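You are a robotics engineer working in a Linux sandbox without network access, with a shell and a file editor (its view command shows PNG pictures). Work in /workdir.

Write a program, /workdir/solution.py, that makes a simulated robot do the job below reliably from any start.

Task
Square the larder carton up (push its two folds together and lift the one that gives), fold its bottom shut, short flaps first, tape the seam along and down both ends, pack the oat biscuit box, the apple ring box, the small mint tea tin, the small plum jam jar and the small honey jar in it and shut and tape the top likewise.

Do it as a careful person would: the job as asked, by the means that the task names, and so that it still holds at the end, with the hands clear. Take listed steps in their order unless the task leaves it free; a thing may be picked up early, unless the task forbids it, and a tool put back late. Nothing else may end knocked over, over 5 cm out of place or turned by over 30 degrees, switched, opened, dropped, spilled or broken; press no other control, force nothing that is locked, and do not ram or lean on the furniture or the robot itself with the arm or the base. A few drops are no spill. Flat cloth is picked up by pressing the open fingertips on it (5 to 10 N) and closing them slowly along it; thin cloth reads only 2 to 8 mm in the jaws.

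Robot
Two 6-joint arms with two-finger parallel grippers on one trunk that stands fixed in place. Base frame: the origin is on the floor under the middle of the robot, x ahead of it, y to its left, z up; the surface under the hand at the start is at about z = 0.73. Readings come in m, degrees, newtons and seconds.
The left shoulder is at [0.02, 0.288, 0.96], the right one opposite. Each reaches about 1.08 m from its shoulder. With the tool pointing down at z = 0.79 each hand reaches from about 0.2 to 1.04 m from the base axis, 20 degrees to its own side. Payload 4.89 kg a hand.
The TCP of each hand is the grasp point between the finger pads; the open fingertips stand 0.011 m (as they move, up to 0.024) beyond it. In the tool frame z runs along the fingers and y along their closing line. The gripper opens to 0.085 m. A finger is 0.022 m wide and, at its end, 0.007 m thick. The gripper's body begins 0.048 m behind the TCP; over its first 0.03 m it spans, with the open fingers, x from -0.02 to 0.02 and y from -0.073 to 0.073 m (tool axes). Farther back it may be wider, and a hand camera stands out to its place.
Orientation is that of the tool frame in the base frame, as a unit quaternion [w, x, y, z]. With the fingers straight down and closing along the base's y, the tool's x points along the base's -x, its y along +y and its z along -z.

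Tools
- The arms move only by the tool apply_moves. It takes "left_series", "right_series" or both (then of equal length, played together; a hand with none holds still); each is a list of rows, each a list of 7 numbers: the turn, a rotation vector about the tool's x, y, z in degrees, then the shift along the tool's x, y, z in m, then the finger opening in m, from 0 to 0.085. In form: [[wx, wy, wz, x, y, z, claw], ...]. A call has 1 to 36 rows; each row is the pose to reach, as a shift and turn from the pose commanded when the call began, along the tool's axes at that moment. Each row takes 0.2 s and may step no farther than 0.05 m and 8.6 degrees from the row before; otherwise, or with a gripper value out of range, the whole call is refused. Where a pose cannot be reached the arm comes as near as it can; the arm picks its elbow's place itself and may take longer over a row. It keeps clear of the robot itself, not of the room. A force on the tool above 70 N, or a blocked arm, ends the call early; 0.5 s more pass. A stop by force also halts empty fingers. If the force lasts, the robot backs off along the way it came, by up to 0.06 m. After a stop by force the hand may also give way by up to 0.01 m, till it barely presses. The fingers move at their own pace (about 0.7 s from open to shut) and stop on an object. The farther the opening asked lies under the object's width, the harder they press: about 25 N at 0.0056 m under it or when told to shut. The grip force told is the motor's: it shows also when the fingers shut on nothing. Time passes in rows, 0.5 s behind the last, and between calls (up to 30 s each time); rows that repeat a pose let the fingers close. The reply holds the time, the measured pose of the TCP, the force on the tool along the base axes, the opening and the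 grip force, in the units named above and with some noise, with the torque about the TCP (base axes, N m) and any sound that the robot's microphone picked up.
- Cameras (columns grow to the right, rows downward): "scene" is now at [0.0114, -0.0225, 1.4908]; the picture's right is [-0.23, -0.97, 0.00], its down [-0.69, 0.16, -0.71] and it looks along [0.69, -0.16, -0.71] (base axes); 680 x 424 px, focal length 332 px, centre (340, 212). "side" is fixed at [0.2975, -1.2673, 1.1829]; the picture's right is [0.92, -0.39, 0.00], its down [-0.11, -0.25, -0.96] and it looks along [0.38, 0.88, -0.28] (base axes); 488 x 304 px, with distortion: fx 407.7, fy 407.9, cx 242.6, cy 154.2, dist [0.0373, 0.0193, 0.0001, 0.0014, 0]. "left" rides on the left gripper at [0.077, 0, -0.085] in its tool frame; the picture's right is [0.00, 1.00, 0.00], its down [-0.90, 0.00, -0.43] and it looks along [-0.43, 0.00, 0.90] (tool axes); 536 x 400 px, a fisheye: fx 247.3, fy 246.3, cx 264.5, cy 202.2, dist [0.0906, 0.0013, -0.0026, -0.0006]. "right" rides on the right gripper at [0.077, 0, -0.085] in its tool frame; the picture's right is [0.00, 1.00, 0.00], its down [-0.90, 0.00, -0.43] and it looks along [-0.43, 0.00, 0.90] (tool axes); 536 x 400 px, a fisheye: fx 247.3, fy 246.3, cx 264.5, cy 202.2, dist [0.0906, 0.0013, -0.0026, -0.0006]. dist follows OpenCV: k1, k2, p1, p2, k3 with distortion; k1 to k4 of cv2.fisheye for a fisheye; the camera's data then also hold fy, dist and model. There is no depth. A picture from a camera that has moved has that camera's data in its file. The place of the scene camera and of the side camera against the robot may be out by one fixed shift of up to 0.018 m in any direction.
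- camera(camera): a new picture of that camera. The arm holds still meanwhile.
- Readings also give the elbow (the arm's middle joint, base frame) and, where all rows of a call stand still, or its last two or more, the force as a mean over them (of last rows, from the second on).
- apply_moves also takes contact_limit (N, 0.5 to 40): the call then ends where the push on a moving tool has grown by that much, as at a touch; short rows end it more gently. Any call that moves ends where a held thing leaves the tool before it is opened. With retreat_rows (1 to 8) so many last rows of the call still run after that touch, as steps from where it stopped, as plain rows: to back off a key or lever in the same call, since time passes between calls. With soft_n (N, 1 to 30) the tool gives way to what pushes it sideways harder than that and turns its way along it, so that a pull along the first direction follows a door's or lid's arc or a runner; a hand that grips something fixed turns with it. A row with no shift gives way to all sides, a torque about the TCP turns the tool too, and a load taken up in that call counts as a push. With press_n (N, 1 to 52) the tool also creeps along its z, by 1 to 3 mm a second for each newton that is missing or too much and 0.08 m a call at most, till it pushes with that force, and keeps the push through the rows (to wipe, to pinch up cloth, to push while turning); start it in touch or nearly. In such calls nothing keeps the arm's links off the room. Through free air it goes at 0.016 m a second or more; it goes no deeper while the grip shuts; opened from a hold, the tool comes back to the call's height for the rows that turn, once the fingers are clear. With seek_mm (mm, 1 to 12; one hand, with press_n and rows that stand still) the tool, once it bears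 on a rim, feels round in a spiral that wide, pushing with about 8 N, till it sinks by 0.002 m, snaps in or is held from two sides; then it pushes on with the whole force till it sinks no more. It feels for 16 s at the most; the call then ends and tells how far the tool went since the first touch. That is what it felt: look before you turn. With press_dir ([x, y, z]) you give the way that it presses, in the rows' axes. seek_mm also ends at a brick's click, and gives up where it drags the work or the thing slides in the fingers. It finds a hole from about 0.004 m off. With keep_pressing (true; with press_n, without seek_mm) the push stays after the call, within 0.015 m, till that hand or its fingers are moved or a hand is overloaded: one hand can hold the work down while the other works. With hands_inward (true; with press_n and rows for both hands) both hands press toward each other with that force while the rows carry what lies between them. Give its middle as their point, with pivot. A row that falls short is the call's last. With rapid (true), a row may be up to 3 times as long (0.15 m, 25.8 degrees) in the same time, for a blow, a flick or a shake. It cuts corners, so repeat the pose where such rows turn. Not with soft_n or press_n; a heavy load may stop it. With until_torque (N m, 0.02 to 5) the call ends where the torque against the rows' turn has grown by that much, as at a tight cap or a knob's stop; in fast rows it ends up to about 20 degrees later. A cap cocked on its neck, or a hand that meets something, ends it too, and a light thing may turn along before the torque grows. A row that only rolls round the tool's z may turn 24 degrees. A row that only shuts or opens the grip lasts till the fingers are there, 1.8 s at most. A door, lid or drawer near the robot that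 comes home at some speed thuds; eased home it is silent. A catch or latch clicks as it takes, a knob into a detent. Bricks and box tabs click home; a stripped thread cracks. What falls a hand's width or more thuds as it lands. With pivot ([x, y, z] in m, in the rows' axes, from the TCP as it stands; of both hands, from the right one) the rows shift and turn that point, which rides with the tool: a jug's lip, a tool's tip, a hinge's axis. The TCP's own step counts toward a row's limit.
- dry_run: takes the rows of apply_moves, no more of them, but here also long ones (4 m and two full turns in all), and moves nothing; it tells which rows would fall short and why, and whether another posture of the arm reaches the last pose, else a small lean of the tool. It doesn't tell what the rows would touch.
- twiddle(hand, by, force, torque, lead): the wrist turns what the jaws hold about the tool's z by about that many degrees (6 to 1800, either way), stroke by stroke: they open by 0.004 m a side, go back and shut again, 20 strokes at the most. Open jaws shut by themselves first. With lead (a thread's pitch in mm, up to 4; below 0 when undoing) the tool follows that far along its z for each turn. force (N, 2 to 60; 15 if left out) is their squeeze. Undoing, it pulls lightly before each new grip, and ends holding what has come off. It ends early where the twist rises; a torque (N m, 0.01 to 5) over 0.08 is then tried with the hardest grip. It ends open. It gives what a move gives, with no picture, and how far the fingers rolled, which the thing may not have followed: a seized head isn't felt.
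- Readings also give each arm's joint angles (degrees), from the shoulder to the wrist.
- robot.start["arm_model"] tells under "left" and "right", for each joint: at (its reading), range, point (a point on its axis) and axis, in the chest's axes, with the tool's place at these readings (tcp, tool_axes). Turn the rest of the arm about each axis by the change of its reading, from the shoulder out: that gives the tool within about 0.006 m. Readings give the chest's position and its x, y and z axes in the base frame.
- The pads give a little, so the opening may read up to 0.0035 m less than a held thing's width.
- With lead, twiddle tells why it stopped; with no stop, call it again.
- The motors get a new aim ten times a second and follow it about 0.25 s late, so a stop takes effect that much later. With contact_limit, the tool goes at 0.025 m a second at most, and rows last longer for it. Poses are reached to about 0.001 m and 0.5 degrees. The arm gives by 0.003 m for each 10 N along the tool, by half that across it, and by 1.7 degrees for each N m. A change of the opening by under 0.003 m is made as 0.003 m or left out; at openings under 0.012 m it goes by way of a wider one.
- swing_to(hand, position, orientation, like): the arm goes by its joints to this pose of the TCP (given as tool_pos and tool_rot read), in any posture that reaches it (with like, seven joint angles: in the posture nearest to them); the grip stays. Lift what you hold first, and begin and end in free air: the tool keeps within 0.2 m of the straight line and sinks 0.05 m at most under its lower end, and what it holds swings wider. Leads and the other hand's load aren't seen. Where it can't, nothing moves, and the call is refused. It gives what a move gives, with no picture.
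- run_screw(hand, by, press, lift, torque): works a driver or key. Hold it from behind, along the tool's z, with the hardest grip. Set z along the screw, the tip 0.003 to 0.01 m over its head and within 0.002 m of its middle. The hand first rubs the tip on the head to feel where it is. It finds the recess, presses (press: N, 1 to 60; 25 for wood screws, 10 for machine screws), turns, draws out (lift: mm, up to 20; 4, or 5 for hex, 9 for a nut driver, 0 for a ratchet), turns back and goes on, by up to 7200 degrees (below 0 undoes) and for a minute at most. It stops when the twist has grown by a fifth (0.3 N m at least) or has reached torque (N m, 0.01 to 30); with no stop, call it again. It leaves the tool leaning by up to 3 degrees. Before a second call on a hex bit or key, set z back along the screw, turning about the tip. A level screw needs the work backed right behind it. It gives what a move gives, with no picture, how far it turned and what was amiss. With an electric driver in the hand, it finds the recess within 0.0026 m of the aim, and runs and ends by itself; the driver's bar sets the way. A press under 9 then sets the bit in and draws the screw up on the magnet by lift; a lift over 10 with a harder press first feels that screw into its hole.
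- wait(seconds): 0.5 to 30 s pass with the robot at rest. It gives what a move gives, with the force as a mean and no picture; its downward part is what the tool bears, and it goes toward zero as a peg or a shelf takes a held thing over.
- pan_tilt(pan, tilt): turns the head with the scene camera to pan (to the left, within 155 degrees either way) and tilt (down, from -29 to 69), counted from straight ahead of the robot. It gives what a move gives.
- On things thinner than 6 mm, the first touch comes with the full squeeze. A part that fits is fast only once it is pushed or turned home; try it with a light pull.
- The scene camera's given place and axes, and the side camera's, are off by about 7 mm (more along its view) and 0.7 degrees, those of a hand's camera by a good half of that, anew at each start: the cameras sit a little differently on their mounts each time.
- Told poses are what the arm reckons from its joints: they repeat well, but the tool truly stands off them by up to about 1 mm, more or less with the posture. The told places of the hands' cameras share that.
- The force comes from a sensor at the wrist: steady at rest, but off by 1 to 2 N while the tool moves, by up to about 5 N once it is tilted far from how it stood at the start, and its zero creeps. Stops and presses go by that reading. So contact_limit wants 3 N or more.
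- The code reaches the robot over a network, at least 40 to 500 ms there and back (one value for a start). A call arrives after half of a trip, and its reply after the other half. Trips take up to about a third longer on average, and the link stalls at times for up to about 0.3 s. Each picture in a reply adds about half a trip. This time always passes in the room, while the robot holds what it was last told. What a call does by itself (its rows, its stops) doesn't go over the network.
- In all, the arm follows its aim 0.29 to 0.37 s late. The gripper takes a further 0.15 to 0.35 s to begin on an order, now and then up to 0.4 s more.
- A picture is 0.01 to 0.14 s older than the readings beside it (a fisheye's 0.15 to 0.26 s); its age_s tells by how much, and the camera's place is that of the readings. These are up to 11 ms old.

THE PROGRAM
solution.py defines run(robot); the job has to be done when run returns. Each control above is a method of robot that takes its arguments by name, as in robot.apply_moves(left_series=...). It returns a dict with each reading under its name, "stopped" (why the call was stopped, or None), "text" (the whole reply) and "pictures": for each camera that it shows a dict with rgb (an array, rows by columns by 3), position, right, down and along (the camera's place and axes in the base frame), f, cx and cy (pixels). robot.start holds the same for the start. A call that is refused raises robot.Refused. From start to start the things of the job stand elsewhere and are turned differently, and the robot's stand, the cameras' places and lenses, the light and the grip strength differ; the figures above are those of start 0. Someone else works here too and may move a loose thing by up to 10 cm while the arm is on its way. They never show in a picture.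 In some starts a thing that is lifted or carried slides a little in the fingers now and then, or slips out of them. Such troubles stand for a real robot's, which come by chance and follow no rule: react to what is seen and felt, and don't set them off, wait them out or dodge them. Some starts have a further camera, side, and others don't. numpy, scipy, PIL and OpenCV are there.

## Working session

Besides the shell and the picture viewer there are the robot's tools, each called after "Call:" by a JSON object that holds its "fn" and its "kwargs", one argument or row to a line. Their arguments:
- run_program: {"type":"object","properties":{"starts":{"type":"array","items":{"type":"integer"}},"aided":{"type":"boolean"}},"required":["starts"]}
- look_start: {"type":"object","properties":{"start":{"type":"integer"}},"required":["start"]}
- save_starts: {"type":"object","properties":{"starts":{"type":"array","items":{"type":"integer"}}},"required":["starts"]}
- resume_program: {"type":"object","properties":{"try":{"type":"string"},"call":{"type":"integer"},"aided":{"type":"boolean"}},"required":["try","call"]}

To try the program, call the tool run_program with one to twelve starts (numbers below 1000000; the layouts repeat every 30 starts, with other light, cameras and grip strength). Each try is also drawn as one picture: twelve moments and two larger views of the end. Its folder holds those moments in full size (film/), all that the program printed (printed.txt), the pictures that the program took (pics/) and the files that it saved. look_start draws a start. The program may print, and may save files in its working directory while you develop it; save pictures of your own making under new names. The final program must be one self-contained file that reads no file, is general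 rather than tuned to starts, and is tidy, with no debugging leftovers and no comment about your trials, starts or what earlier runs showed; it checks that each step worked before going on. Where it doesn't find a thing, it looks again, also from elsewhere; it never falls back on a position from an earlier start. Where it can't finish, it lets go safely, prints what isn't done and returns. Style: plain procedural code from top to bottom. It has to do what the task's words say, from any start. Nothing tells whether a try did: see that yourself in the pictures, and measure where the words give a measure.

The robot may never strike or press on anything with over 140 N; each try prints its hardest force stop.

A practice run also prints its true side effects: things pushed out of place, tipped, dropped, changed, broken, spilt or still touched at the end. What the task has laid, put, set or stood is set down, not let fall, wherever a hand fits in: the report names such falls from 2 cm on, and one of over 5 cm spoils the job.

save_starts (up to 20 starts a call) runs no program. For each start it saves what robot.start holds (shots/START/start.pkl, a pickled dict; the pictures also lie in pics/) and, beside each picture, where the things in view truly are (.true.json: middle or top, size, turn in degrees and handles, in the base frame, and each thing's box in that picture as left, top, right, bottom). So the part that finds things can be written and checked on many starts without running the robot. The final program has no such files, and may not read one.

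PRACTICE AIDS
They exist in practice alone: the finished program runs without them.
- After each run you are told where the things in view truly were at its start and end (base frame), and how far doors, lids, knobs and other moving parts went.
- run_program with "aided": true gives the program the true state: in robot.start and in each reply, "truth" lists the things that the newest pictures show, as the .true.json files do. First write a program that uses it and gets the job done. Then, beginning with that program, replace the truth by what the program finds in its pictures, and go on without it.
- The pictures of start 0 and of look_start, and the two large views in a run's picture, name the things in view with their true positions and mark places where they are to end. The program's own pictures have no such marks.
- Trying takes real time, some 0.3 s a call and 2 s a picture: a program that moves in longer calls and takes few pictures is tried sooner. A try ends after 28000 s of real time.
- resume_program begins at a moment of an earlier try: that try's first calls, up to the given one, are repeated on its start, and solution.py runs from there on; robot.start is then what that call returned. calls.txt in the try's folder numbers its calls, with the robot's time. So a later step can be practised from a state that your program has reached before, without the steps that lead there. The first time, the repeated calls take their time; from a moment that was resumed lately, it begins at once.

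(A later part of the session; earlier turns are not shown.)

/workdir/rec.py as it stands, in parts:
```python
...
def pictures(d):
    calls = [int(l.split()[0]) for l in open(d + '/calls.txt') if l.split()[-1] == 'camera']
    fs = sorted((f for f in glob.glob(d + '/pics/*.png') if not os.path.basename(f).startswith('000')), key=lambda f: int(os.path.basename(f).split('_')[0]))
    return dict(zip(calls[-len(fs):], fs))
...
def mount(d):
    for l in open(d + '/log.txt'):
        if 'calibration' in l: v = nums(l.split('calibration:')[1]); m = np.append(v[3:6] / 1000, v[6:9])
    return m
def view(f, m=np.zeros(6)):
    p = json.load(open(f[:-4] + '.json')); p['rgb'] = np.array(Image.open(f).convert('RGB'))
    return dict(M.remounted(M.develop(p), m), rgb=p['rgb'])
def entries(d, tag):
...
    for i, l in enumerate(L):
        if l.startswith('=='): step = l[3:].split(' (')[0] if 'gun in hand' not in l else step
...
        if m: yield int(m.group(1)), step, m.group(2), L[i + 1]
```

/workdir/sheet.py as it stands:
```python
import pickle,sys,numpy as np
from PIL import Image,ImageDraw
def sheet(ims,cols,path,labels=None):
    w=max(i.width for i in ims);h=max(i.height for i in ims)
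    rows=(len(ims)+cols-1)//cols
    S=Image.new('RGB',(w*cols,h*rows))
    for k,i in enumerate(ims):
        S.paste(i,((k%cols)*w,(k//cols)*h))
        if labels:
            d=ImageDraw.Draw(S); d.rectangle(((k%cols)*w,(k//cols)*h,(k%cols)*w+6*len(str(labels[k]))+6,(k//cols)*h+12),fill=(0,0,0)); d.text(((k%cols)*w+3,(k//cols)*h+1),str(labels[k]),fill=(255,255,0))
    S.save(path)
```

```bash
cd /workdir && cat src/e_tape.py src/g_run.py
```

```text
# ---------------------------------------------------------------- taping

def tool_in_gun(slant):
    return frame([sin(slant), 0, -cos(slant)], X)


def find_gun():
    guess = STATE['gun']
    for swivel in (20, -80, 150, 35):
        view = look('right', placed([0, 0, 0.05], guess), 0.27, swivel)
        pose, score = search(view, GUN, guess, 0.12, 40, 0.006)
        note('gun', pose, score, view=view, body=GUN)
        if score > 0.35 and np.linalg.norm(pose[:2] - guess[:2]) < 0.05:
            STATE['gun'] = pose
            return pose
        guess = pose if score > 0.35 else guess
    raise Failed('the tape gun is not to be seen')


def gun_lift(pose, slant, grip):
    """Aims that tip the gun up on its nose, drawing it nearer as far as the reach needs, and lift it."""
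    start = placed(grip, pose, TABLE + GUN_MIDDLE)
    home = level(BASE['right'] - start)

    def way(pull):
        aims = []
        for angle in np.linspace(0, 65, 25):
            gun = rot(UP, pose[2]) @ rot(Y, angle)
            height = TABLE - (gun @ (GUN_NOSE - grip))[2]
            aims.append((A([*start[:2], height]) + home * pull * angle / 65, gun @ tool_in_gun(slant), 0.0))
        hanging = rot(UP, pose[2]) @ rot(Y, 90) @ tool_in_gun(slant)
        spot = BASE['right'] - 0.52 * home
        return aims + [shifted(aims[-1], 0.03 * UP + 0.01 * home), (A([*spot[:2], TABLE + 0.31]), hanging, 0.0)]
    return way(first_in_reach('right', np.arange(0, 0.25, 0.02), way))


def swivel_to(axes):
    """Turn the right hand about the upright to about these axes, the way round that its wrist allows."""
    position, now, opening = STATE['right']
    ahead = np.degrees(np.arctan2(axes[1, 1], axes[0, 1]) - np.arctan2(now[1, 1], now[0, 1])) % 360

    def way(angle):
        return [(position, rot(UP, part) @ now, opening) for part in np.linspace(0, angle, 30)]
    move('right', *way(first_in_reach('right', sorted((ahead, ahead - 360), key=abs), way)))


def take_gun():
    pose = find_gun()
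    for twist in (0, 4, -4, 8, -8, 12, -12, 16, -16):
        try:
            way = gun_lift(pose + [0, 0, twist], GUN_SLANT, GUN_GRIP)
            break
        except Failed:
            continue
    else:
        raise Failed('the tape gun is out of reach')
    grasp = placed(GUN_GRIP, pose, TABLE + GUN_MIDDLE), way[0][1], 0.05
    travel('right', shifted(grasp, -0.07 * grasp[1][:, 2] + 0.02 * UP), 0.95)
    move('right', shifted(grasp, -0.04 * grasp[1][:, 2]), grasp, step=0.01, hold=2)
    width = set_jaws('right', 0)
    note('gun grip', width, force('right'))
    if not 0.015 < width < 0.027:
        raise Failed('the gun\'s handle is not in the jaws')
    STATE['gun'] = pose + [0, 0, twist]
    STATE['put down'], STATE['gun bias'] = {'right': return_gun}, 0
    STATE['gun bias'] = np.append(*gun_in_hand()) - np.append(GUN_SLANT, GUN_GRIP)
    move('right', *way, step=0.02, hold=2)


def gun_in_hand():
    """The slant of the tool against the gun and the gripped point, from the picture of the roll."""
    view = snap('right')
    position, axes, _ = read_aim('right')

    def roll(v):
        gun = axes @ tool_in_gun(v[0]).T
        return {layer: [position + (parts[0] - GUN_MIDDLE * UP - v[1:]) @ gun.T - TABLE * UP] for layer, parts in GUN.items()}
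    fit = np.append(GUN_SLANT, GUN_GRIP)
    for gap in (16, 6, 2):
        fit = polish(lambda v: agreement(view, roll(v), np.zeros(3), gap), fit, gap * A([0.2, 4e-4, 2e-4, 4e-4]))
    score = agreement(view, roll(fit), np.zeros(3))
    fit -= STATE['gun bias']
    note('in hand', fit[0], fit[1:] * 1000, score, view=view, pose=np.zeros(3), body=roll(fit + STATE['gun bias']))
    if score < 0.4:
        raise Failed('the tape gun is not in the hand')
    return fit[0], fit[1:]


def return_gun():
    way = gun_lift(STATE['gun'], *gun_in_hand())[::-1]
    move('right', (way[0][0], *STATE['right'][1:]), step=0.03)
    swivel_to(way[0][1])
    move('right', *way, step=0.02, hold=1)
    note('gun down', force('right'))
    STATE['put down'] = {}
    set_jaws('right', 0.05)
    nudge('right', -0.06 * STATE['right'][1][:, 2] + 0.02 * UP, step=0.02)


def hold_flaps(pose, end):
    """Press both long flaps shut with the left hand's fingers, which follow the flaps inward."""
    ex = axes_of(pose)[0]

    def holder(lean, angle, up=0.0):
        point = placed([-0.07, 0, LONG_CREASE + 0.051 * cos(angle) + CARD * sin(angle) + up], pose, MIDDLE[end])
        opening = 2 * (HALF_Y - 0.051 * sin(angle) + CARD * cos(angle))
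        return tip_at(point, frame(sin(lean) * ex - cos(lean) * UP, -UP), opening, (0.011, 0))

    lean = first_in_reach('left', range(40, 60, 3), lambda a: [holder(a, 45, 0.045), holder(a, 90)])
    travel('left', holder(lean, 45, 0.045), hold=1)
    unloaded = force('left')
    move('left', *[holder(lean, angle, -0.004 * (angle - 45) / 45) for angle in range(45, 91, 3)], step=0.01)
    move('left', holder(lean, 90, -0.012), step=0.003, hold=2)
    press_down(unloaded, 18, 'long flaps held')


def hold_beside_seam(pose, end):
    """Move the left hand off the seam, onto the carton's far edge, leaning out of the gun's way."""
    def holder(choice, up):
        lean, bearing = choice
        point = placed([-0.055, 0.062, LONG_CREASE + CARD + up], pose, MIDDLE[end])
        toward = rot(UP, pose[2] - bearing) @ X
        axes = frame(sin(lean) * toward - cos(lean) * UP, np.cross(UP, toward))
        return tip_at(point, axes, 0, (0, -0.007 * np.sign(axes[2, 1])))

    choice = first_in_reach('left', product((48, 56, 64), range(50, 15, -4)), lambda c: [holder(c, 0.02), holder(c, 0)])
    nudge('left', 0.02 * UP, step=0.005)
    move('left', holder(choice, 0.02), step=0.02, hold=2)
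    unloaded = force('left')
    move('left', holder(choice, -0.01), step=0.004, hold=2)
    press_down(unloaded, 20, 'carton held')


def seam_offset(pose, end, tape_web):
    """How far the seam lies to the side of the gun's tape, as the left hand's camera sees them."""
    view = snap('left')
    shifts = np.arange(-0.024, 0.024, 0.0005)
    across = shifts[:, None, None] * axes_of(pose)[1]
    line = placed(box(np.arange(-0.1, 0.03, 0.003), [0], [LONG_CREASE + CARD]), pose, MIDDLE[end])
    right, seam, left = (sample(view, 'bright', line + across + aside * axes_of(pose)[1]) for aside in (-0.004, 0, 0.004))
    dark = np.nan_to_num(np.clip(np.minimum(left, right) - seam, 0, 1)).mean(1)
    tape = agreement(view, tape_web, np.zeros(3), 2, shifts=across)
    note('seam', shifts[dark.argmax()], dark.max(), 'tape', shifts[tape.argmax()], tape.max(), view=view, body=tape_web, pose=np.zeros(3))
    return shifts[dark.argmax()] - shifts[tape.argmax()] if dark.max() > 0.25 and tape.max() > 0.25 else 0


def roller(x, z, facing, lean, push, gap=0.0):
    """The aim that presses the gun's roller on a point of the seam's path. It allows for the give of arm and grip.

    The point lies x along the seam and z over it, on a face turned up from the far end wall by facing.
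    """
    pose, end, slant, grip = STATE['taping']
    ex, ey = axes_of(pose)
    normal, back = cos(facing) * ex + sin(facing) * UP, sin(facing) * ex - cos(facing) * UP
    nose = sin(lean) * ex - cos(lean) * UP
    gun = np.column_stack([nose, np.cross(-ey, nose), -ey])
    lever = gun @ (ROLLER - grip)
    load = push * (normal + 0.25 * back)
    swing = unit(np.cross(ey, lever))
    give = 0.0004 * (load - 4.5 * UP) + 0.0018 * np.dot(load - 1.9 * UP, swing) * swing
    centre = placed([x, 0, LONG_CREASE + CARD + z], pose, MIDDLE[end]) + (ROLLER_RADIUS + gap) * normal
    return centre + STATE['path shift'] - give - lever, gun @ tool_in_gun(slant), 0.0


def hover(*station):
    STATE['station'] = station
    move('right', roller(*station, 0, 0.012), step=0.015, hold=2)
    STATE['unloaded'] = force('right')


def roll(*stations):
    STATE['station'], STATE['heard'] = stations[-1][:4], ''
    if move('right', *[roller(*station) for station in stations], step=0.004, turn=4, hold=2, touch=20):
        raise Failed('the tape gun is caught on the carton')
    note('roll', stations[-1], (force('right') - STATE['unloaded']) @ rot(UP, STATE['taping'][0][2]), STATE['reply']['right_width'], STATE['path shift'] @ rot(UP, STATE['taping'][0][2]) * 1000)


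def settle(x, z, facing, lean, push):
    """Press the roller on one point, and shift the whole path until the push there is as planned."""
    normal = cos(facing) * axes_of(STATE['taping'][0])[0] + sin(facing) * UP
    give = np.dot(roller(x, z, facing, lean, 0)[0] - roller(x, z, facing, lean, 1)[0], normal)
    for _ in range(5):
        roll((x, z, facing, lean, push))
        excess = np.dot(force('right') - STATE['unloaded'], normal) - push
        STATE['path shift'] = STATE['path shift'] + np.clip(excess * give, -0.005, 0.005) * normal
        if abs(excess) < 2:
            return
    raise Failed('the carton is not felt under the roller')


def lift_off():
    x, z, facing, lean = STATE['station']
    above = roller(x, 0.07, facing, 15, 0, 0.035)
    move('right', roller(x, z, facing, lean, 0, 0.03), step=0.008)
    move('right', above, shifted(above, -0.15 * axes_of(STATE['taping'][0])[1]), step=0.02)


def lay_strip(pose, end):
    """Roll one strip up the far end wall, along the seam and down the near end wall, and cut it."""
    ex, ey = axes_of(pose)
    edge = HALF_X + CARD
    STATE['path shift'] = STATE['path shift'] - 0.04 * ey
    hover(0.095, 0, 90, 28)
    settle(0.095, 0, 90, 28, 7)
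    nudge('right', 0.02 * UP, step=0.01)
    STATE['path shift'] = STATE['path shift'] + 0.04 * ey
    lean = first_in_reach('right', (-20, -10, 0), lambda a: [roller(edge, z, 0, a, 0, 0.02) for z in (0.02, -TAB)])
    move('right', roller(edge, 0.02, 0, lean, 0, 0.015), step=0.02)
    for aside in (0, 0.007, -0.014):
        STATE['path shift'] = STATE['path shift'] + aside * ey
        hover(edge, -TAB, 0, lean)
        settle(edge, -TAB, 0, lean, 4)
        roll((edge, -TAB, 0, lean, 6.5), (edge, 0.035 - TAB, 0, lean, 6.5))
        if 'rip' in STATE['heard']:
            break
        nudge('right', 0.02 * ex, step=0.01)
    else:
        raise Failed('the tape does not take')
    roll(*[(edge, 0, facing, lean + (10 - lean) * facing / 90, 6) for facing in range(0, 91, 15)], (0.085, 0, 90, 28, 8))
    roll((0.07, 0, 90, 30, 9), (0.02, 0, 90, 30, 9), (0.02, 0, 90, 30, 5))
    hold_beside_seam(pose, end)
    settle(0.02, 0, 90, 30, 8)
    roll((-0.09, 0, 90, 55, 8), (-edge - 0.015, 0, 90, 62, 5))
    STATE['path shift'] = STATE['path shift'] - 0.004 * ex
    roll((-edge, -0.014, 180, 62, 0, 0.004), (-edge, -0.017, 180, 62, 3))
    settle(-edge, -0.017, 180, 62, 5)
    roll((-edge, -TAB, 180, 62, 6.5))
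    for lean in (50, 42, 34):
        roll((-edge, -TAB, 180, lean, 5))
        if 'snap' in STATE['heard']:
            break


def tape_seam(pose, end):
    STATE['taping'], STATE['path shift'] = (pose, end, GUN_SLANT, GUN_GRIP), np.zeros(3)
    swivel_to(roller(0, 0, 90, 0, 0)[1])
    slant, grip = gun_in_hand()
    STATE['taping'] = pose, end, slant, grip
    move('right', *[roller(HALF_X, 0, 90, 0, 0, gap) for gap in (0.06, 0.015)], step=0.03, hold=2)
    position, axes, _ = read_aim('right')
    web = [position + (part - grip) @ (axes @ tool_in_gun(slant).T).T - TABLE * UP for part in TAPE_WEB]
    STATE['path shift'] = seam_offset(pose, end, {'tape': web}) * axes_of(pose)[1]
    try:
        lay_strip(pose, end)
    finally:
        if STATE['put down']:
            lift_off()
    nudge('left', 0.03 * UP, step=0.01)


def tape(end):
    pose = find_carton(partial(standing_carton, end, 0, 86, 86), (46, 46), (90, 90))[0]
    park('right')
    hold_flaps(pose, end)
    pose = find_carton(lambda: standing_carton(end, 0, 90, 90, 90, 90))[0]
    take_gun()
    checkpoint('gun in hand', pose=pose)
    tape_seam(pose, end)
    park('left')
    return_gun()


# ---------------------------------------------------------------- the job

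def survey():
    calibrate()
    STATE['gun'] = find_on_table('tape gun', GUN, 0, 180)
    table = table_map(snap('scene'))
    STATE['work'] = choose_work_place(table, STATE['carton'])
    red = table['grid'][table['red']]
    STATE['goods'] = red[np.linalg.norm(red - np.median(red, 0), axis=1) < 0.25].mean(0) * [1, 1, 0]
    note('survey', STATE['gun'], STATE['work'], STATE['goods'])


STEPS = [
    ('find the carton, the tape gun and the goods', survey),
    ('square the carton up', lambda: square_up(43)),
    ('stand it bottom up', partial(stand_up, 'bottom')),
    ('fold the bottom shut', partial(fold_flaps, 'bottom')),
    ('tape the bottom', partial(tape, 'bottom')),
    ('tip the carton over', tip_over),
    ('stand it top up', partial(stand_up, 'top')),
    *[('pack the ' + name, partial(pack, list(GOODS)[i:])) for i, name in enumerate(GOODS)],
    ('fold the top shut', partial(fold_flaps, 'top')),
    ('tape the top', partial(tape, 'top')),
    ('take the hands away', partial(park, 'left', 'right')),
]


def begin(robot):
    STATE.update({'robot': robot, 'reply': robot.start, 'put down': {}, 'heard': '', 'scene shift': np.zeros(3),
                  'mount': {camera: np.zeros(6) for camera in ('scene', 'left', 'right')}})
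    for hand in BASE:
        STATE[hand] = (None, None, OPEN)
        STATE[hand] = read_aim(hand)


def worked(name, step):
    try:
        step()
    except (Failed, STATE['robot'].Refused) as trouble:
        print(f'{name}: {trouble}')
        return False
    return True


def withdraw(hand):
    position, axes, opening = STATE[hand]
    if position[2] < CLEAR - 0.05:
        move(hand, (position - 0.03 * axes[:, 2] + 0.005 * UP, axes, opening), step=0.01)
    park(hand)


def back_off():
    """After a failure: put down what is held and take the hands away."""
    for hand in BASE:
        if hand in STATE['put down']:
            worked('put down', STATE['put down'][hand])
            STATE['put down'] = {}
        worked('take the hand away', partial(withdraw, hand))


def run(robot):
    begin(robot)
    for done, (name, step) in enumerate(STEPS):
        for _ in range(3):
            if worked(name, step):
                break
            back_off()
        else:
            print('Not done:', '; '.join(name for name, _ in STEPS[done:-1]))
            return
    print('The carton is packed and taped shut.')


def note(*args, **kw):
    pass


def checkpoint(*args, **kw):
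    pass
```

```bash
cd /workdir && cat src/f_pack.py; cat dev.py
```

```text
# ---------------------------------------------------------------- packing

def blocks_around(goods, name):
    """The carton and the other goods as (middle, yaw, half sizes)."""
    carton = STATE['carton']
    blocks = [(placed([0, 0, 0.09], carton), carton[2], A([HALF_X + 0.012, HALF_Y + 0.012, 0.09]))]
    for other, (pose, stand, _) in goods.items():
        if other != name:
            half = A(GOODS[other][:3]) / 2 * ([0.9, 0.9, 1] if GOODS[other][3] else 1)
            blocks.append((placed([0, 0, stand + half[2]], pose), pose[2], half))
    return blocks


def room(aim, blocks):
    """The least gap between the hand's outermost points and these blocks."""
    half = aim[2] / 2
    points = np.vstack([box([-0.011, 0.011], [-half - 0.011, half + 0.011], [0.015]), box([-0.012, 0.012], [-half - 0.031, half + 0.031], [-0.028]),
                        box([-0.018, 0.018], [-0.07, 0.07], [-0.08]), box([-0.058, 0.06, 0.1], [-0.018, 0.018], [-0.088, -0.115])])
    points = aim[0] + points @ aim[1].T
    return min(np.linalg.norm(np.maximum(np.abs((points - middle) @ rot(UP, yaw)) - sizes, 0), axis=1).min() for middle, yaw, sizes in blocks)


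def grasp_of(name, pose, stand, yaw, lean):
    width, height = GOODS[name][1:3]
    axes = frame(-UP, rot(UP, yaw) @ X) @ rot(Y, -lean)
    position, _, _ = tip_at(placed([0, 0, stand + height - 0.018], pose), axes, width)
    return position, axes, width + 0.02


def grasps(hand, name, pose, stand, leans, blocks):
    """Each (yaw, lean) that is in reach and has room for the hand, the roomiest and most upright first."""
    length, width, _, is_round = GOODS[name][:4]
    options = []
    for yaw, lean in product(pose[2] + np.arange(0, 360, 15 if is_round else 90 if length == width else 180), leans):
        aim = grasp_of(name, pose, stand, yaw, lean)
        if reaches(hand, aim, shifted(aim, 0.08 * UP)) and room(aim, blocks) > 0.004:
            options.append((min(room(aim, blocks), 0.015) - 3e-4 * abs(lean) - 1e-5 * abs(joints_for(hand, *aim[:2])[5]), yaw, lean))
    return [option[1:] for option in sorted(options, reverse=True)]


def packing_leans(name):
    """Leans about the jaws' closing line that keep the hand's body inside the end flaps."""
    return (12, 18, 24) if GOODS[name][4] else (-8, -13, -18)


def look_at_goods(names):
    """Poses of the goods still to pack; the first one named must be among them."""
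    for swivel in (35, -80, 150):
        view = look('right', placed([0, 0, 0.06], STATE['goods']), 0.26, swivel)
        goods = find_goods(view, names, STATE['goods'], 0.22)
        note('goods', {n: (np.round(g[0], 4).tolist(), g[1], round(float(g[2]), 2)) for n, g in goods.items()})
        if names[0] in goods:
            return goods
    raise Failed(f'the {names[0]} is not to be seen')


def pick(hand, name, pose, stand, yaw, lean):
    """Grip one of the goods after a last close look. Gives its foot's place in the tool's axes."""
    travel(hand, (*shifted(grasp_of(name, pose, stand, yaw, lean), 0.08 * UP)[:2], OPEN), hold=2)
    view = snap(hand)
    seen, score = search(view, top_of(name, stand), pose, 0.012, 0 if GOODS[name][3] else 5, 0.002)
    note('close look', name, seen, seen - pose, score, view=view, body=top_of(name, stand))
    if score < 0.5:
        raise Failed(f'the {name} is no longer where it was')
    if hand == 'right':
        yaw, pose = yaw + (0 if GOODS[name][3] else seen[2] - pose[2]), seen
    grasp = grasp_of(name, pose, stand, yaw, lean)
    move(hand, shifted(grasp, 0.035 * UP), step=0.02)
    if move(hand, grasp, step=0.005, touch=8):
        raise Failed(f'the fingers met something on the way to the {name}')
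    width = set_jaws(hand, GOODS[name][1] - 0.008)
    note('grip', width, STATE['reply'][hand + '_grip_force'])
    if abs(width - GOODS[name][1]) > 0.0065:
        raise Failed(f'the {name} is not in the jaws')
    STATE['put down'] = {hand: partial(set_down, hand, name, (*grasp[:2], STATE[hand][2]))}
    nudge(hand, 0.08 * UP, step=0.015)
    return grasp[1].T @ (placed([0, 0, stand], pose) - grasp[0])


def let_go(hand, name):
    STATE['put down'] = {}
    set_jaws(hand, GOODS[name][1] + 0.006)


def set_down(hand, name, aim):
    travel(hand, shifted(aim, 0.03 * UP), max(1.0, STATE[hand][0][2]))
    if not nudge(hand, -0.045 * UP, step=0.002, touch=4):
        raise Failed(f'nothing was felt under the {name}')
    let_go(hand, name)
    nudge(hand, 0.08 * UP, step=0.015)


def packing_aim(name, foot, lean, up):
    """The aim with the thing this high over its place. Low down the hand tips toward the middle, to clear the long flaps."""
    pose = STATE['carton']
    ex = axes_of(pose)[0]
    width, height, _, x, side = GOODS[name][1:]
    tilt = np.interp(up, [0.08, 0.16], [13, 0])
    axes = rot(ex, tilt * side) @ frame(-UP, ex if x <= 0 else -ex) @ rot(Y, -lean)
    y = side * (0.022 + (height - 0.018) * sin(tilt))
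    return placed([x, y, up + width / 2 * sin(tilt)], pose, FLOOR) - axes @ foot, axes, STATE['right'][2]


def put_in_carton(name, foot, lean):
    aim = partial(packing_aim, name, foot, lean)
    outward = GOODS[name][5] * axes_of(STATE['carton'])[1]
    travel('right', aim(0.19), hold=1)
    if move('right', *map(aim, (0.16, 0.12, 0.08, 0.012)), step=0.006, touch=6) and STATE['right'][0][2] > aim(0.03)[0][2]:
        raise Failed(f'the {name} met something on the way into the carton')
    nudge('right', 0.003 * (outward + UP))
    touched = nudge('right', -0.025 * UP, step=0.002, touch=4)
    note('set', name, touched, STATE['right'][0] - aim(0)[0], force('right'))
    if not touched:
        raise Failed(f'the floor was not felt under the {name}')
    let_go('right', name)
    nudge('right', 0.025 * UP, step=0.005)
    move('right', *map(aim, (0.045, 0.08, 0.12, 0.16)), step=0.02)


def bring_nearer(name, pose, stand, blocks):
    """Set one of the goods down on bare table where the right hand can take it for packing."""
    table = table_map(next(scene_views()))
    spots = table['grid'][::2, ::2].reshape(-1, 3)
    spots = spots[(distance_to(~table['bare'], spots) > 0.045) & (np.linalg.norm(spots - BASE['right'], axis=1) < 0.97)]
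    spots = spots[np.argsort(np.linalg.norm(spots[:, :2] - pose[:2], axis=1))]
    for hand in ('left', 'right'):
        options = grasps(hand, name, pose, stand, range(-48, 49, 8), blocks)
        for (yaw, lean), spot, turn in product(options[:12], spots[:200], (0, 45, -45, 90, -90)):
            there = np.append(spot[:2], pose[2] + turn)
            aim = grasp_of(name, there, 0, yaw + turn, lean)
            if reaches(hand, aim, shifted(aim, 0.1 * UP)) and room(aim, blocks) > 0.015 and all(
                    grasps('right', name, there + [0.01, 0.01, error], 0, packing_leans(name), blocks) for error in (-5, 5)):
                pick(hand, name, pose, stand, yaw, lean)
                set_down(hand, name, (*aim[:2], STATE[hand][2]))
                park('left')
                return there
    raise Failed(f'the {name} is out of reach')


def pack(names):
    name = names[0]
    find_carton(partial(standing_carton, 'top'))
    goods = look_at_goods(names)
    blocks = blocks_around(goods, name)
    for _ in range(2):
        pose, stand, _ = goods[name]
        for yaw, lean in grasps('right', name, pose, stand, packing_leans(name), blocks):
            return put_in_carton(name, pick('right', name, pose, stand, yaw, lean), lean)
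        spot = bring_nearer(name, pose, stand, blocks)
        goods.update(find_goods(look('right', placed([0, 0, 0.06], spot), 0.24), [name], spot, 0.03))
    raise Failed(f'the {name} cannot be gripped for packing')


import sys, os, pickle, time, traceback, glob, re
sys.path.insert(0, '/workdir')
import numpy as np, cv2
from PIL import Image
import main as M
from main import STATE, A
np.set_printoptions(suppress=True, precision=4, linewidth=200)
LOG = open('log.txt', 'w')
say = print
def print(*a, **k):
    say(*a, file=LOG, flush=True)
    if D.get('loud'): say(*a, flush=True)
D = {'n': 0, 'truth': {}, 'shots': {}, 'sounds': [], 'k': 0}

class Proxy:
    def __init__(self, robot):
        self.robot, self.start, self.Refused = robot, robot.start, robot.Refused
    def __getattr__(self, name):
        def call(**kw):
            r = getattr(self.robot, name)(**kw)
            if name != 'dry_run': D['n'] += 1
            D['t'] = r.get('time_s', D.get('t'))
            m = re.search(r'heard[^:]*: ?([^\n]*)', r.get('text', ''))
            if m: D['sounds'].append(m.group(1)[:60])
            if name == 'apply_moves' and re.search('short|reach|limit|itself', r['text']) and not r.get('stopped'): print(f"  #{D['n']} TEXT", r['text'][:300].replace('\n', ' '))
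            if r.get('stopped') and 'as much as' not in r['stopped']: print(f"  #{D['n']} STOP", r['stopped'][:200])
            if name == 'camera' and r.get('truth'):
                t = r['truth']; D['truth'] = {x['name']: x for x in (t['things'] if isinstance(t, dict) else t)}
                for n, x in D['truth'].items():
                    if 'now' in x or 'goal' in n or 'inside' in n or 'centre' not in x: continue
                    was = D.setdefault('was', {}).get(n); D['was'][n] = x['centre']
                    if was and np.linalg.norm(np.subtract(was, x['centre'])) > 0.006: print(f"     moved {n[-12:]} by {fmt(np.subtract(x['centre'], was))} to {x['centre']} {x.get('yaw')} {x.get('tilt')}")
            return r
        return call

def fmt(v):
    if isinstance(v, (float, np.floating)): return f'{v:.4g}' if abs(v) < 1 else f'{v:.1f}'
    if isinstance(v, np.ndarray): return '[' + ' '.join(fmt(float(np.round(x, 4))) for x in v.ravel()) + ']'
    if isinstance(v, (list, tuple)): return '(' + ' '.join(map(fmt, v)) + ')'
    if isinstance(v, dict): return '{' + ', '.join(f'{k[:5]}:{fmt(x)}' for k, x in v.items()) + '}'
    return str(v)

def hinges():
    T = D['truth']
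    return ' '.join(f"{''.join(w[0] for w in n.split()[2:])}={t['now']:.0f}" for n, t in sorted(T.items()) if 'now' in t) + ' ' + \
        ' '.join(f"{t['centre']} {t['yaw']} {t['tilt']}" for n, t in T.items() if n == 'larder carton')

def overlay(view, body, pose):
    im = view['rgb'].copy()
    for parts in body.values():
        c, r = M.pixels(view, sum(M.outline(view, [M.placed(p, pose) for p in parts], 0.5, 100)) / 2)
        for a, b in zip(c, r): cv2.circle(im, (int(round(a)), int(round(b))), 0, (255, 0, 255), -1)
    return im

def shoot(*cams):
    for c in cams:
        if c in STATE['robot'].start.get('pictures', {}) or c != 'side':
            try: STATE['robot'].camera(camera=c)
            except Exception as e: print('no', c)
            if D['truth'] and c == 'scene': print('     truth', hinges())

def note(tag, *vals, view=None, body=None, pose=None, image=None):
    snd = (' heard: ' + ' | '.join(D['sounds'])) if D['sounds'] else ''
    D['sounds'] = []
    print(f"  #{D['n']} {D.get('t', 0):.0f}s {tag}:", *map(fmt, vals), snd, flush=True)
    if view is not None:
        if pose is None: pose = next(v for v in vals if isinstance(v, np.ndarray))
        image = overlay(view, body, pose)
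        if D['truth'] and tag in ('carton',): print('     truth', hinges())
        for name in ['tape gun'] * (tag == 'gun') + [v for v in vals if isinstance(v, str)]:
            for n, t in D['truth'].items():
                if name in n and 'goal' not in n: print('     truth', n, t.get('centre'), t.get('yaw'))
    if image is not None:
        Image.fromarray(image).save(f"o_{D['n']:03d}_{tag.replace(' ', '_')}.png")
    shoot(*D['shots'].get(tag, ()))

def checkpoint(tag, **kw):
    pickle.dump(({k: v for k, v in STATE.items() if k not in ('robot', 'reply')}, D['n'], D['k'], kw), open(f"state_{D['n']}.pkl", 'wb'))
    print(f"== {tag} (call {D['n']}, {D.get('t', 0):.0f}s, cpu {time.process_time():.0f})", flush=True)

develop = M.develop
M.develop = lambda p: dict(develop(p), rgb=p['rgb'])
M.note, M.checkpoint = note, checkpoint

def start(robot, resume=None, shots={}, loud=False):
    D['loud'] = loud
    M.begin(Proxy(robot)) if not resume else None
    D['shots'] = shots
    if resume:
        run, n = resume
        state, D['n'], D['k'], kw = pickle.load(open(glob.glob(f'/workdir/runs/{run}*/state_{n}.pkl')[0], 'rb'))
        STATE.update({'heard': '', 'put down': {}, **state}, robot=Proxy(robot), reply=robot.start)
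        return kw

def steps(until=None):
    while D['k'] < len(M.STEPS):
        name, step = M.STEPS[D['k']]
        checkpoint(name)
        if name == until: return
        for _ in range(3):
            if attempt(step, name): break
            M.back_off()
        else:
            say('GAVE UP', name); return
        D['k'] += 1
    checkpoint('end'); say('DONE', D.get('t'))

def attempt(step, name=''):
    try:
        step()
        return True
    except Exception as e:
        at = ' '.join(f'{f.name}:{f.lineno}' for f in traceback.extract_tb(e.__traceback__)[1:])
        print(f"FAILED at #{D['n']} {name}: {e!r} @{at}")
        if not D.get('loud'): say(f"#{D['n']} {name}: {str(e)[:90]}")
        for c in ('scene', 'left', 'right'):
            Image.fromarray(STATE['robot'].camera(camera=c)['pictures'][c]['rgb']).save(f"o_{D['n']:03d}_fail_{c}.png")
        print('     truth', hinges())
M.print = print

def where(tag, *hands):
    for h in hands or ('left', 'right'):
        p, R, _ = M.read_aim(h); r = STATE['reply']
        print(f"  #{D['n']} {tag} {h} p={fmt(p)} err={fmt((p - STATE[h][0]) * 1000)} rot={fmt(M.turn_between(STATE[h][1], R))} F={fmt(M.force(h))} w={r[h + '_width']} q={np.round(r[h + '_joint angles']).astype(int)}")

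def trace(*cams):
    play = M.play
    def traced(way, **kw):
        out = play(way, **kw)
        where('', *way[0]); shoot(*cams)
        return out
    M.play = traced

def dry(hand, *aims):
    p, R, _ = STATE[hand]
    rows = [[*M.turn_between(R, a[1]).tolist(), *(R.T @ (a[0] - p)).tolist(), float(a[2])] for a in aims]
    r = STATE['robot'].dry_run(**{hand + '_series': rows})
    return r.get('text', r) if isinstance(r, dict) else r
```

```bash
cd /workdir && cat rec.py ov.py ed.py; ls runs | tail -20; cat solution.py
```

```text
"""Offline access to the pictures and log of a run."""
import glob, json, os, re, numpy as np
from PIL import Image
import main as M
A = np.array
def pictures(d):
    calls = [int(l.split()[0]) for l in open(d + '/calls.txt') if l.split()[-1] == 'camera']
    fs = sorted((f for f in glob.glob(d + '/pics/*.png') if not os.path.basename(f).startswith('000')), key=lambda f: int(os.path.basename(f).split('_')[0]))
    return dict(zip(calls[-len(fs):], fs))
def nums(s): return A([float(x) for x in re.findall(r'-?\d+\.?\d*(?:e-?\d+)?', s)])
def mount(d):
    for l in open(d + '/log.txt'):
        if 'calibration' in l: v = nums(l.split('calibration:')[1]); m = np.append(v[3:6] / 1000, v[6:9])
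    return m
def view(f, m=np.zeros(6)):
    p = json.load(open(f[:-4] + '.json')); p['rgb'] = np.array(Image.open(f).convert('RGB'))
    return dict(M.remounted(M.develop(p), m), rgb=p['rgb'])
def entries(d, tag):
    L = open(d + '/log.txt').read().split('\n'); step = ''
    for i, l in enumerate(L):
        if l.startswith('=='): step = l[3:].split(' (')[0] if 'gun in hand' not in l else step
        m = re.match(r' +#(\d+) \d+s ' + tag + r': (.*)', l)
        if m: yield int(m.group(1)), step, m.group(2), L[i + 1]
import sys,glob,os
from sheet import *
# usage: ov.py run cols scale items ; item = o_074 (overlay) or picture index pattern or -N (last N pictures)
run=sorted(glob.glob(f'/workdir/runs/{sys.argv[1]}*'))[-1]
cols=int(sys.argv[2]); sc=float(sys.argv[3]); fs=[]
allp=sorted(glob.glob(f'{run}/pics/*.png'),key=lambda f:int(os.path.basename(f).split('_')[0]))
for p in sys.argv[4:]:
    if p.startswith('o_'): fs+=sorted(glob.glob(f'{run}/{p}*.png'))
    elif p.startswith('-'): fs+=allp[int(p):]
    else: fs+=sorted(glob.glob(f'{run}/pics/{p}*.png'))
if not fs: print(' '.join(os.path.basename(f)[:-4] for f in allp+sorted(glob.glob(f'{run}/o_*.png')))); sys.exit()
ims=[Image.open(f).convert('RGB') for f in fs]
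ims=[i.crop((150,30,600,330)).resize((600,400),Image.LANCZOS) if 'scene' in f and not os.environ.get('FULL') else i for i,f in zip(ims,fs)]
ims=[i.resize((int(i.width*sc),int(i.height*sc)),Image.LANCZOS) for i in ims]
sheet(ims,cols,'/tmp/v.png',[os.path.basename(f)[:-4] for f in fs])
def edit(path, *pairs):
    path = '/workdir/src/' + path + '.py' if '.' not in path else path
    s = open(path).read()
    for a, b in pairs:
        assert s.count(a) == 1, (path, s.count(a), a)
        s = s.replace(a, b)
    open(path, 'w').write(s)
def between(path, first, last, new):
    path = '/workdir/src/' + path + '.py' if '.' not in path else path
    s = open(path).read()
    assert s.count(first) == 1, (path, s.count(first), first)
    i = s.index(first); j = s.index(last, i + 1) if last else len(s)
    open(path, 'w').write(s[:i] + new + s[j:])
049_start0
050_start0
051_start0
052_start0
053_start1
053_start2
053_start3
053_start4
053_start5
053_start6
053_start8
053_start9
054_start10
054_start11
054_start12
054_start13
054_start14
054_start15
054_start16
054_start7
import sys
sys.path.insert(0, '/workdir')
import dev
from main import *

def run(robot):
    dev.start(robot)
    dev.steps()
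```

```bash
cd /workdir && for s in 7 13; do echo "--- $s"; grep -n "gun\|in hand\|FAILED" runs/054_start$s/log.txt | cut -c1-220 | head -40; done; ls runs/054_start7 | head -50
```

```text
--- 7
1:== find the carton, the tape gun and the goods (call 0, 0s, cpu 0)
49:  #91 332s gun: [0.958 -0.6749 -5.3] 0.509 
50:     truth blue tape gun [0.955, -0.676, 0.759] -6.0
51:  #94 341s gun grip: 0.022 [1.9 -1.3 2.1] 
52:  #95 341s in hand: 41.9 [-54.0 -20.1 3.6] 0.3342 
53:FAILED at #95 tape the bottom: Failed('the tape gun is not in the hand') @tape:1069 take_gun:879 gun_in_hand:898
56:  #101 352s in hand: 41.9 [-54.2 -19.8 3.4] 0.3785 
57:put down: the tape gun is not in the hand
63:  #113 399s gun: [0.8729 -0.6953 -27.1] 0.128 
64:  #116 411s gun: [0.8422 -0.7284 -43.6] 0.1157 
65:  #118 419s gun: [0.8732 -0.7322 -38.1] 0.07065 
66:  #120 425s gun: [0.8711 -0.6948 -27.2] 0.1384 
67:FAILED at #120 tape the bottom: Failed('the tape gun is not to be seen') @tape:1069 take_gun:861 find_gun:830
75:  #137 481s gun: [0.8716 -0.6945 -26.9] 0.1267 
76:  #140 493s gun: [0.8421 -0.728 -43.4] 0.1148 
77:  #142 500s gun: [0.8745 -0.7484 -43.9] 0.07657 
78:  #144 507s gun: [0.8713 -0.6951 -27.0] 0.1378 
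79:FAILED at #144 tape the bottom: Failed('the tape gun is not to be seen') @tape:1069 take_gun:861 find_gun:830
--- 13
1:== find the carton, the tape gun and the goods (call 0, 0s, cpu 0)
50:  #93 329s gun: [0.7791 -0.5835 0.1829] 0.5358 
51:     truth blue tape gun [0.775, -0.585, 0.759] 0.0
52:  #96 338s gun grip: 0.022 [-2.1 0 1.8] 
53:  #97 338s in hand: 42.6 [-53.2 -19.3 -0.0797] 0.4181 
54:== gun in hand (call 99, 348s, cpu 30)
55:     moved lue tape gun by [-0.203 0.013 0.228] to [0.572, -0.57, 0.987] -170.0 89
56:  #101 355s in hand: 41.8 [-53.3 -16.4 -3.5] 0.7238 
57:     moved lue tape gun by [0.273 0.272 0.092] to [0.845, -0.298, 1.079] -164.0 89
59:     truth blue tape gun [0.845, -0.298, 1.079] -164.0
75:     moved lue tape gun by [-0.323 0.121 0.049] to [0.522, -0.177, 1.128] -51.0 89
76:  #131 453s in hand: 40.4 [-57.7 -15.6 -2.2] 0.6568 
77:  #135 474s gun down: [-0.5 -0.7 -4.7] 
161:  #294 1035s gun: [0.7811 -0.5813 0.7087] 0.5033 
162:  #297 1044s gun grip: 0.0224 [0.3 -1.2 1.1] 
163:     moved lue tape gun by [0.255 -0.403 -0.369] to [0.777, -0.58, 0.759] 1.0 0
164:  #298 1044s in hand: 44.6 [-53.3 -19.0 -2.7] 0.3528 
165:FAILED at #298 tape the top: Failed('the tape gun is not in the hand') @tape:1069 take_gun:879 gun_in_hand:898
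168:  #305 1056s in hand: 43.0 [-53.1 -19.3 -1.1] 0.4416 
169:  #309 1078s gun down: [-0.6 -0.6 -5.7] 
175:  #323 1128s gun: [0.78 -0.5816 0.7953] 0.5645 
176:  #326 1137s gun grip: 0.022 [-1.8 -1.9 1.6] 
177:  #327 1137s in hand: 44.4 [-55.7 -19.6 -3.0] 0.3544 
178:FAILED at #327 tape the top: Failed('the tape gun is not in the hand') @tape:1069 take_gun:879 gun_in_hand:898
181:  #334 1149s in hand: 42.6 [-55.9 -19.8 -0.6446] 0.4471 
182:  #338 1171s gun down: [-0.5 -0.4 -5.9] 
188:  #352 1219s gun: [0.7796 -0.5824 1.3] 0.5413 
189:  #355 1228s gun grip: 0.022 [-1.6 -1.7 0.1] 
190:  #356 1228s in hand: 44.6 [-54.6 -19.6 -2.7] 0.3032 
191:FAILED at #356 tape the top: Failed('the tape gun is not in the hand') @tape:1069 take_gun:879 gun_in_hand:898
194:  #363 1239s in hand: 41.9 [-54.7 -19.4 2.2] 0.4179 
195:  #367 1261s gun down: [-0.8 -0.5 -5.5] 
calls.txt
film
film.png
log.txt
o_015_carton.png
o_041_carton.png
o_051_carton.png
o_062_carton.png
o_081_carton.png
o_083_carton.png
o_089_carton.png
o_091_gun.png
o_095_in_hand.png
o_096_fail_scene.png
o_097_fail_left.png
o_098_fail_right.png
o_101_in_hand.png
o_105_carton.png
o_111_carton.png
o_113_gun.png
o_116_gun.png
o_118_gun.png
o_120_gun.png
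o_121_fail_scene.png
o_122_fail_left.png
o_123_fail_right.png
o_129_carton.png
o_135_carton.png
o_137_gun.png
o_140_gun.png
o_142_gun.png
o_144_gun.png
o_145_fail_scene.png
o_146_fail_left.png
o_147_fail_right.png
pics
printed.txt
solution.py
state_0.pkl
state_13.pkl
state_39.pkl
state_49.pkl
state_81.pkl
```

```bash
cd /workdir && cat > g1.py <<'E'
import rec, glob, numpy as np, cv2, main as M
from PIL import Image
from sheet import sheet
ims=[];names=[]
for s in (7,13,10,12,15,16):
    d=f'runs/054_start{s}'; P=rec.pictures(d); m=rec.mount(d)
    E=list(rec.entries(d,'in hand'))[:1]+list(rec.entries(d,'gun'))[:1]
    for n,step,t,_ in E:
        v=rec.view(P[n],m)
        ims.append(Image.fromarray(v['rgb']).resize((400,300))); names.append(f'{s} {n} {t[-8:]}')
        ims.append(Image.fromarray((np.dstack([v['orange'],v['table'],v['blue']])*255).astype(np.uint8)).resize((400,300))); names.append('')
sheet(ims,4,'/tmp/v.png',names)
E
python g1.py
```

```text
(no output)
```

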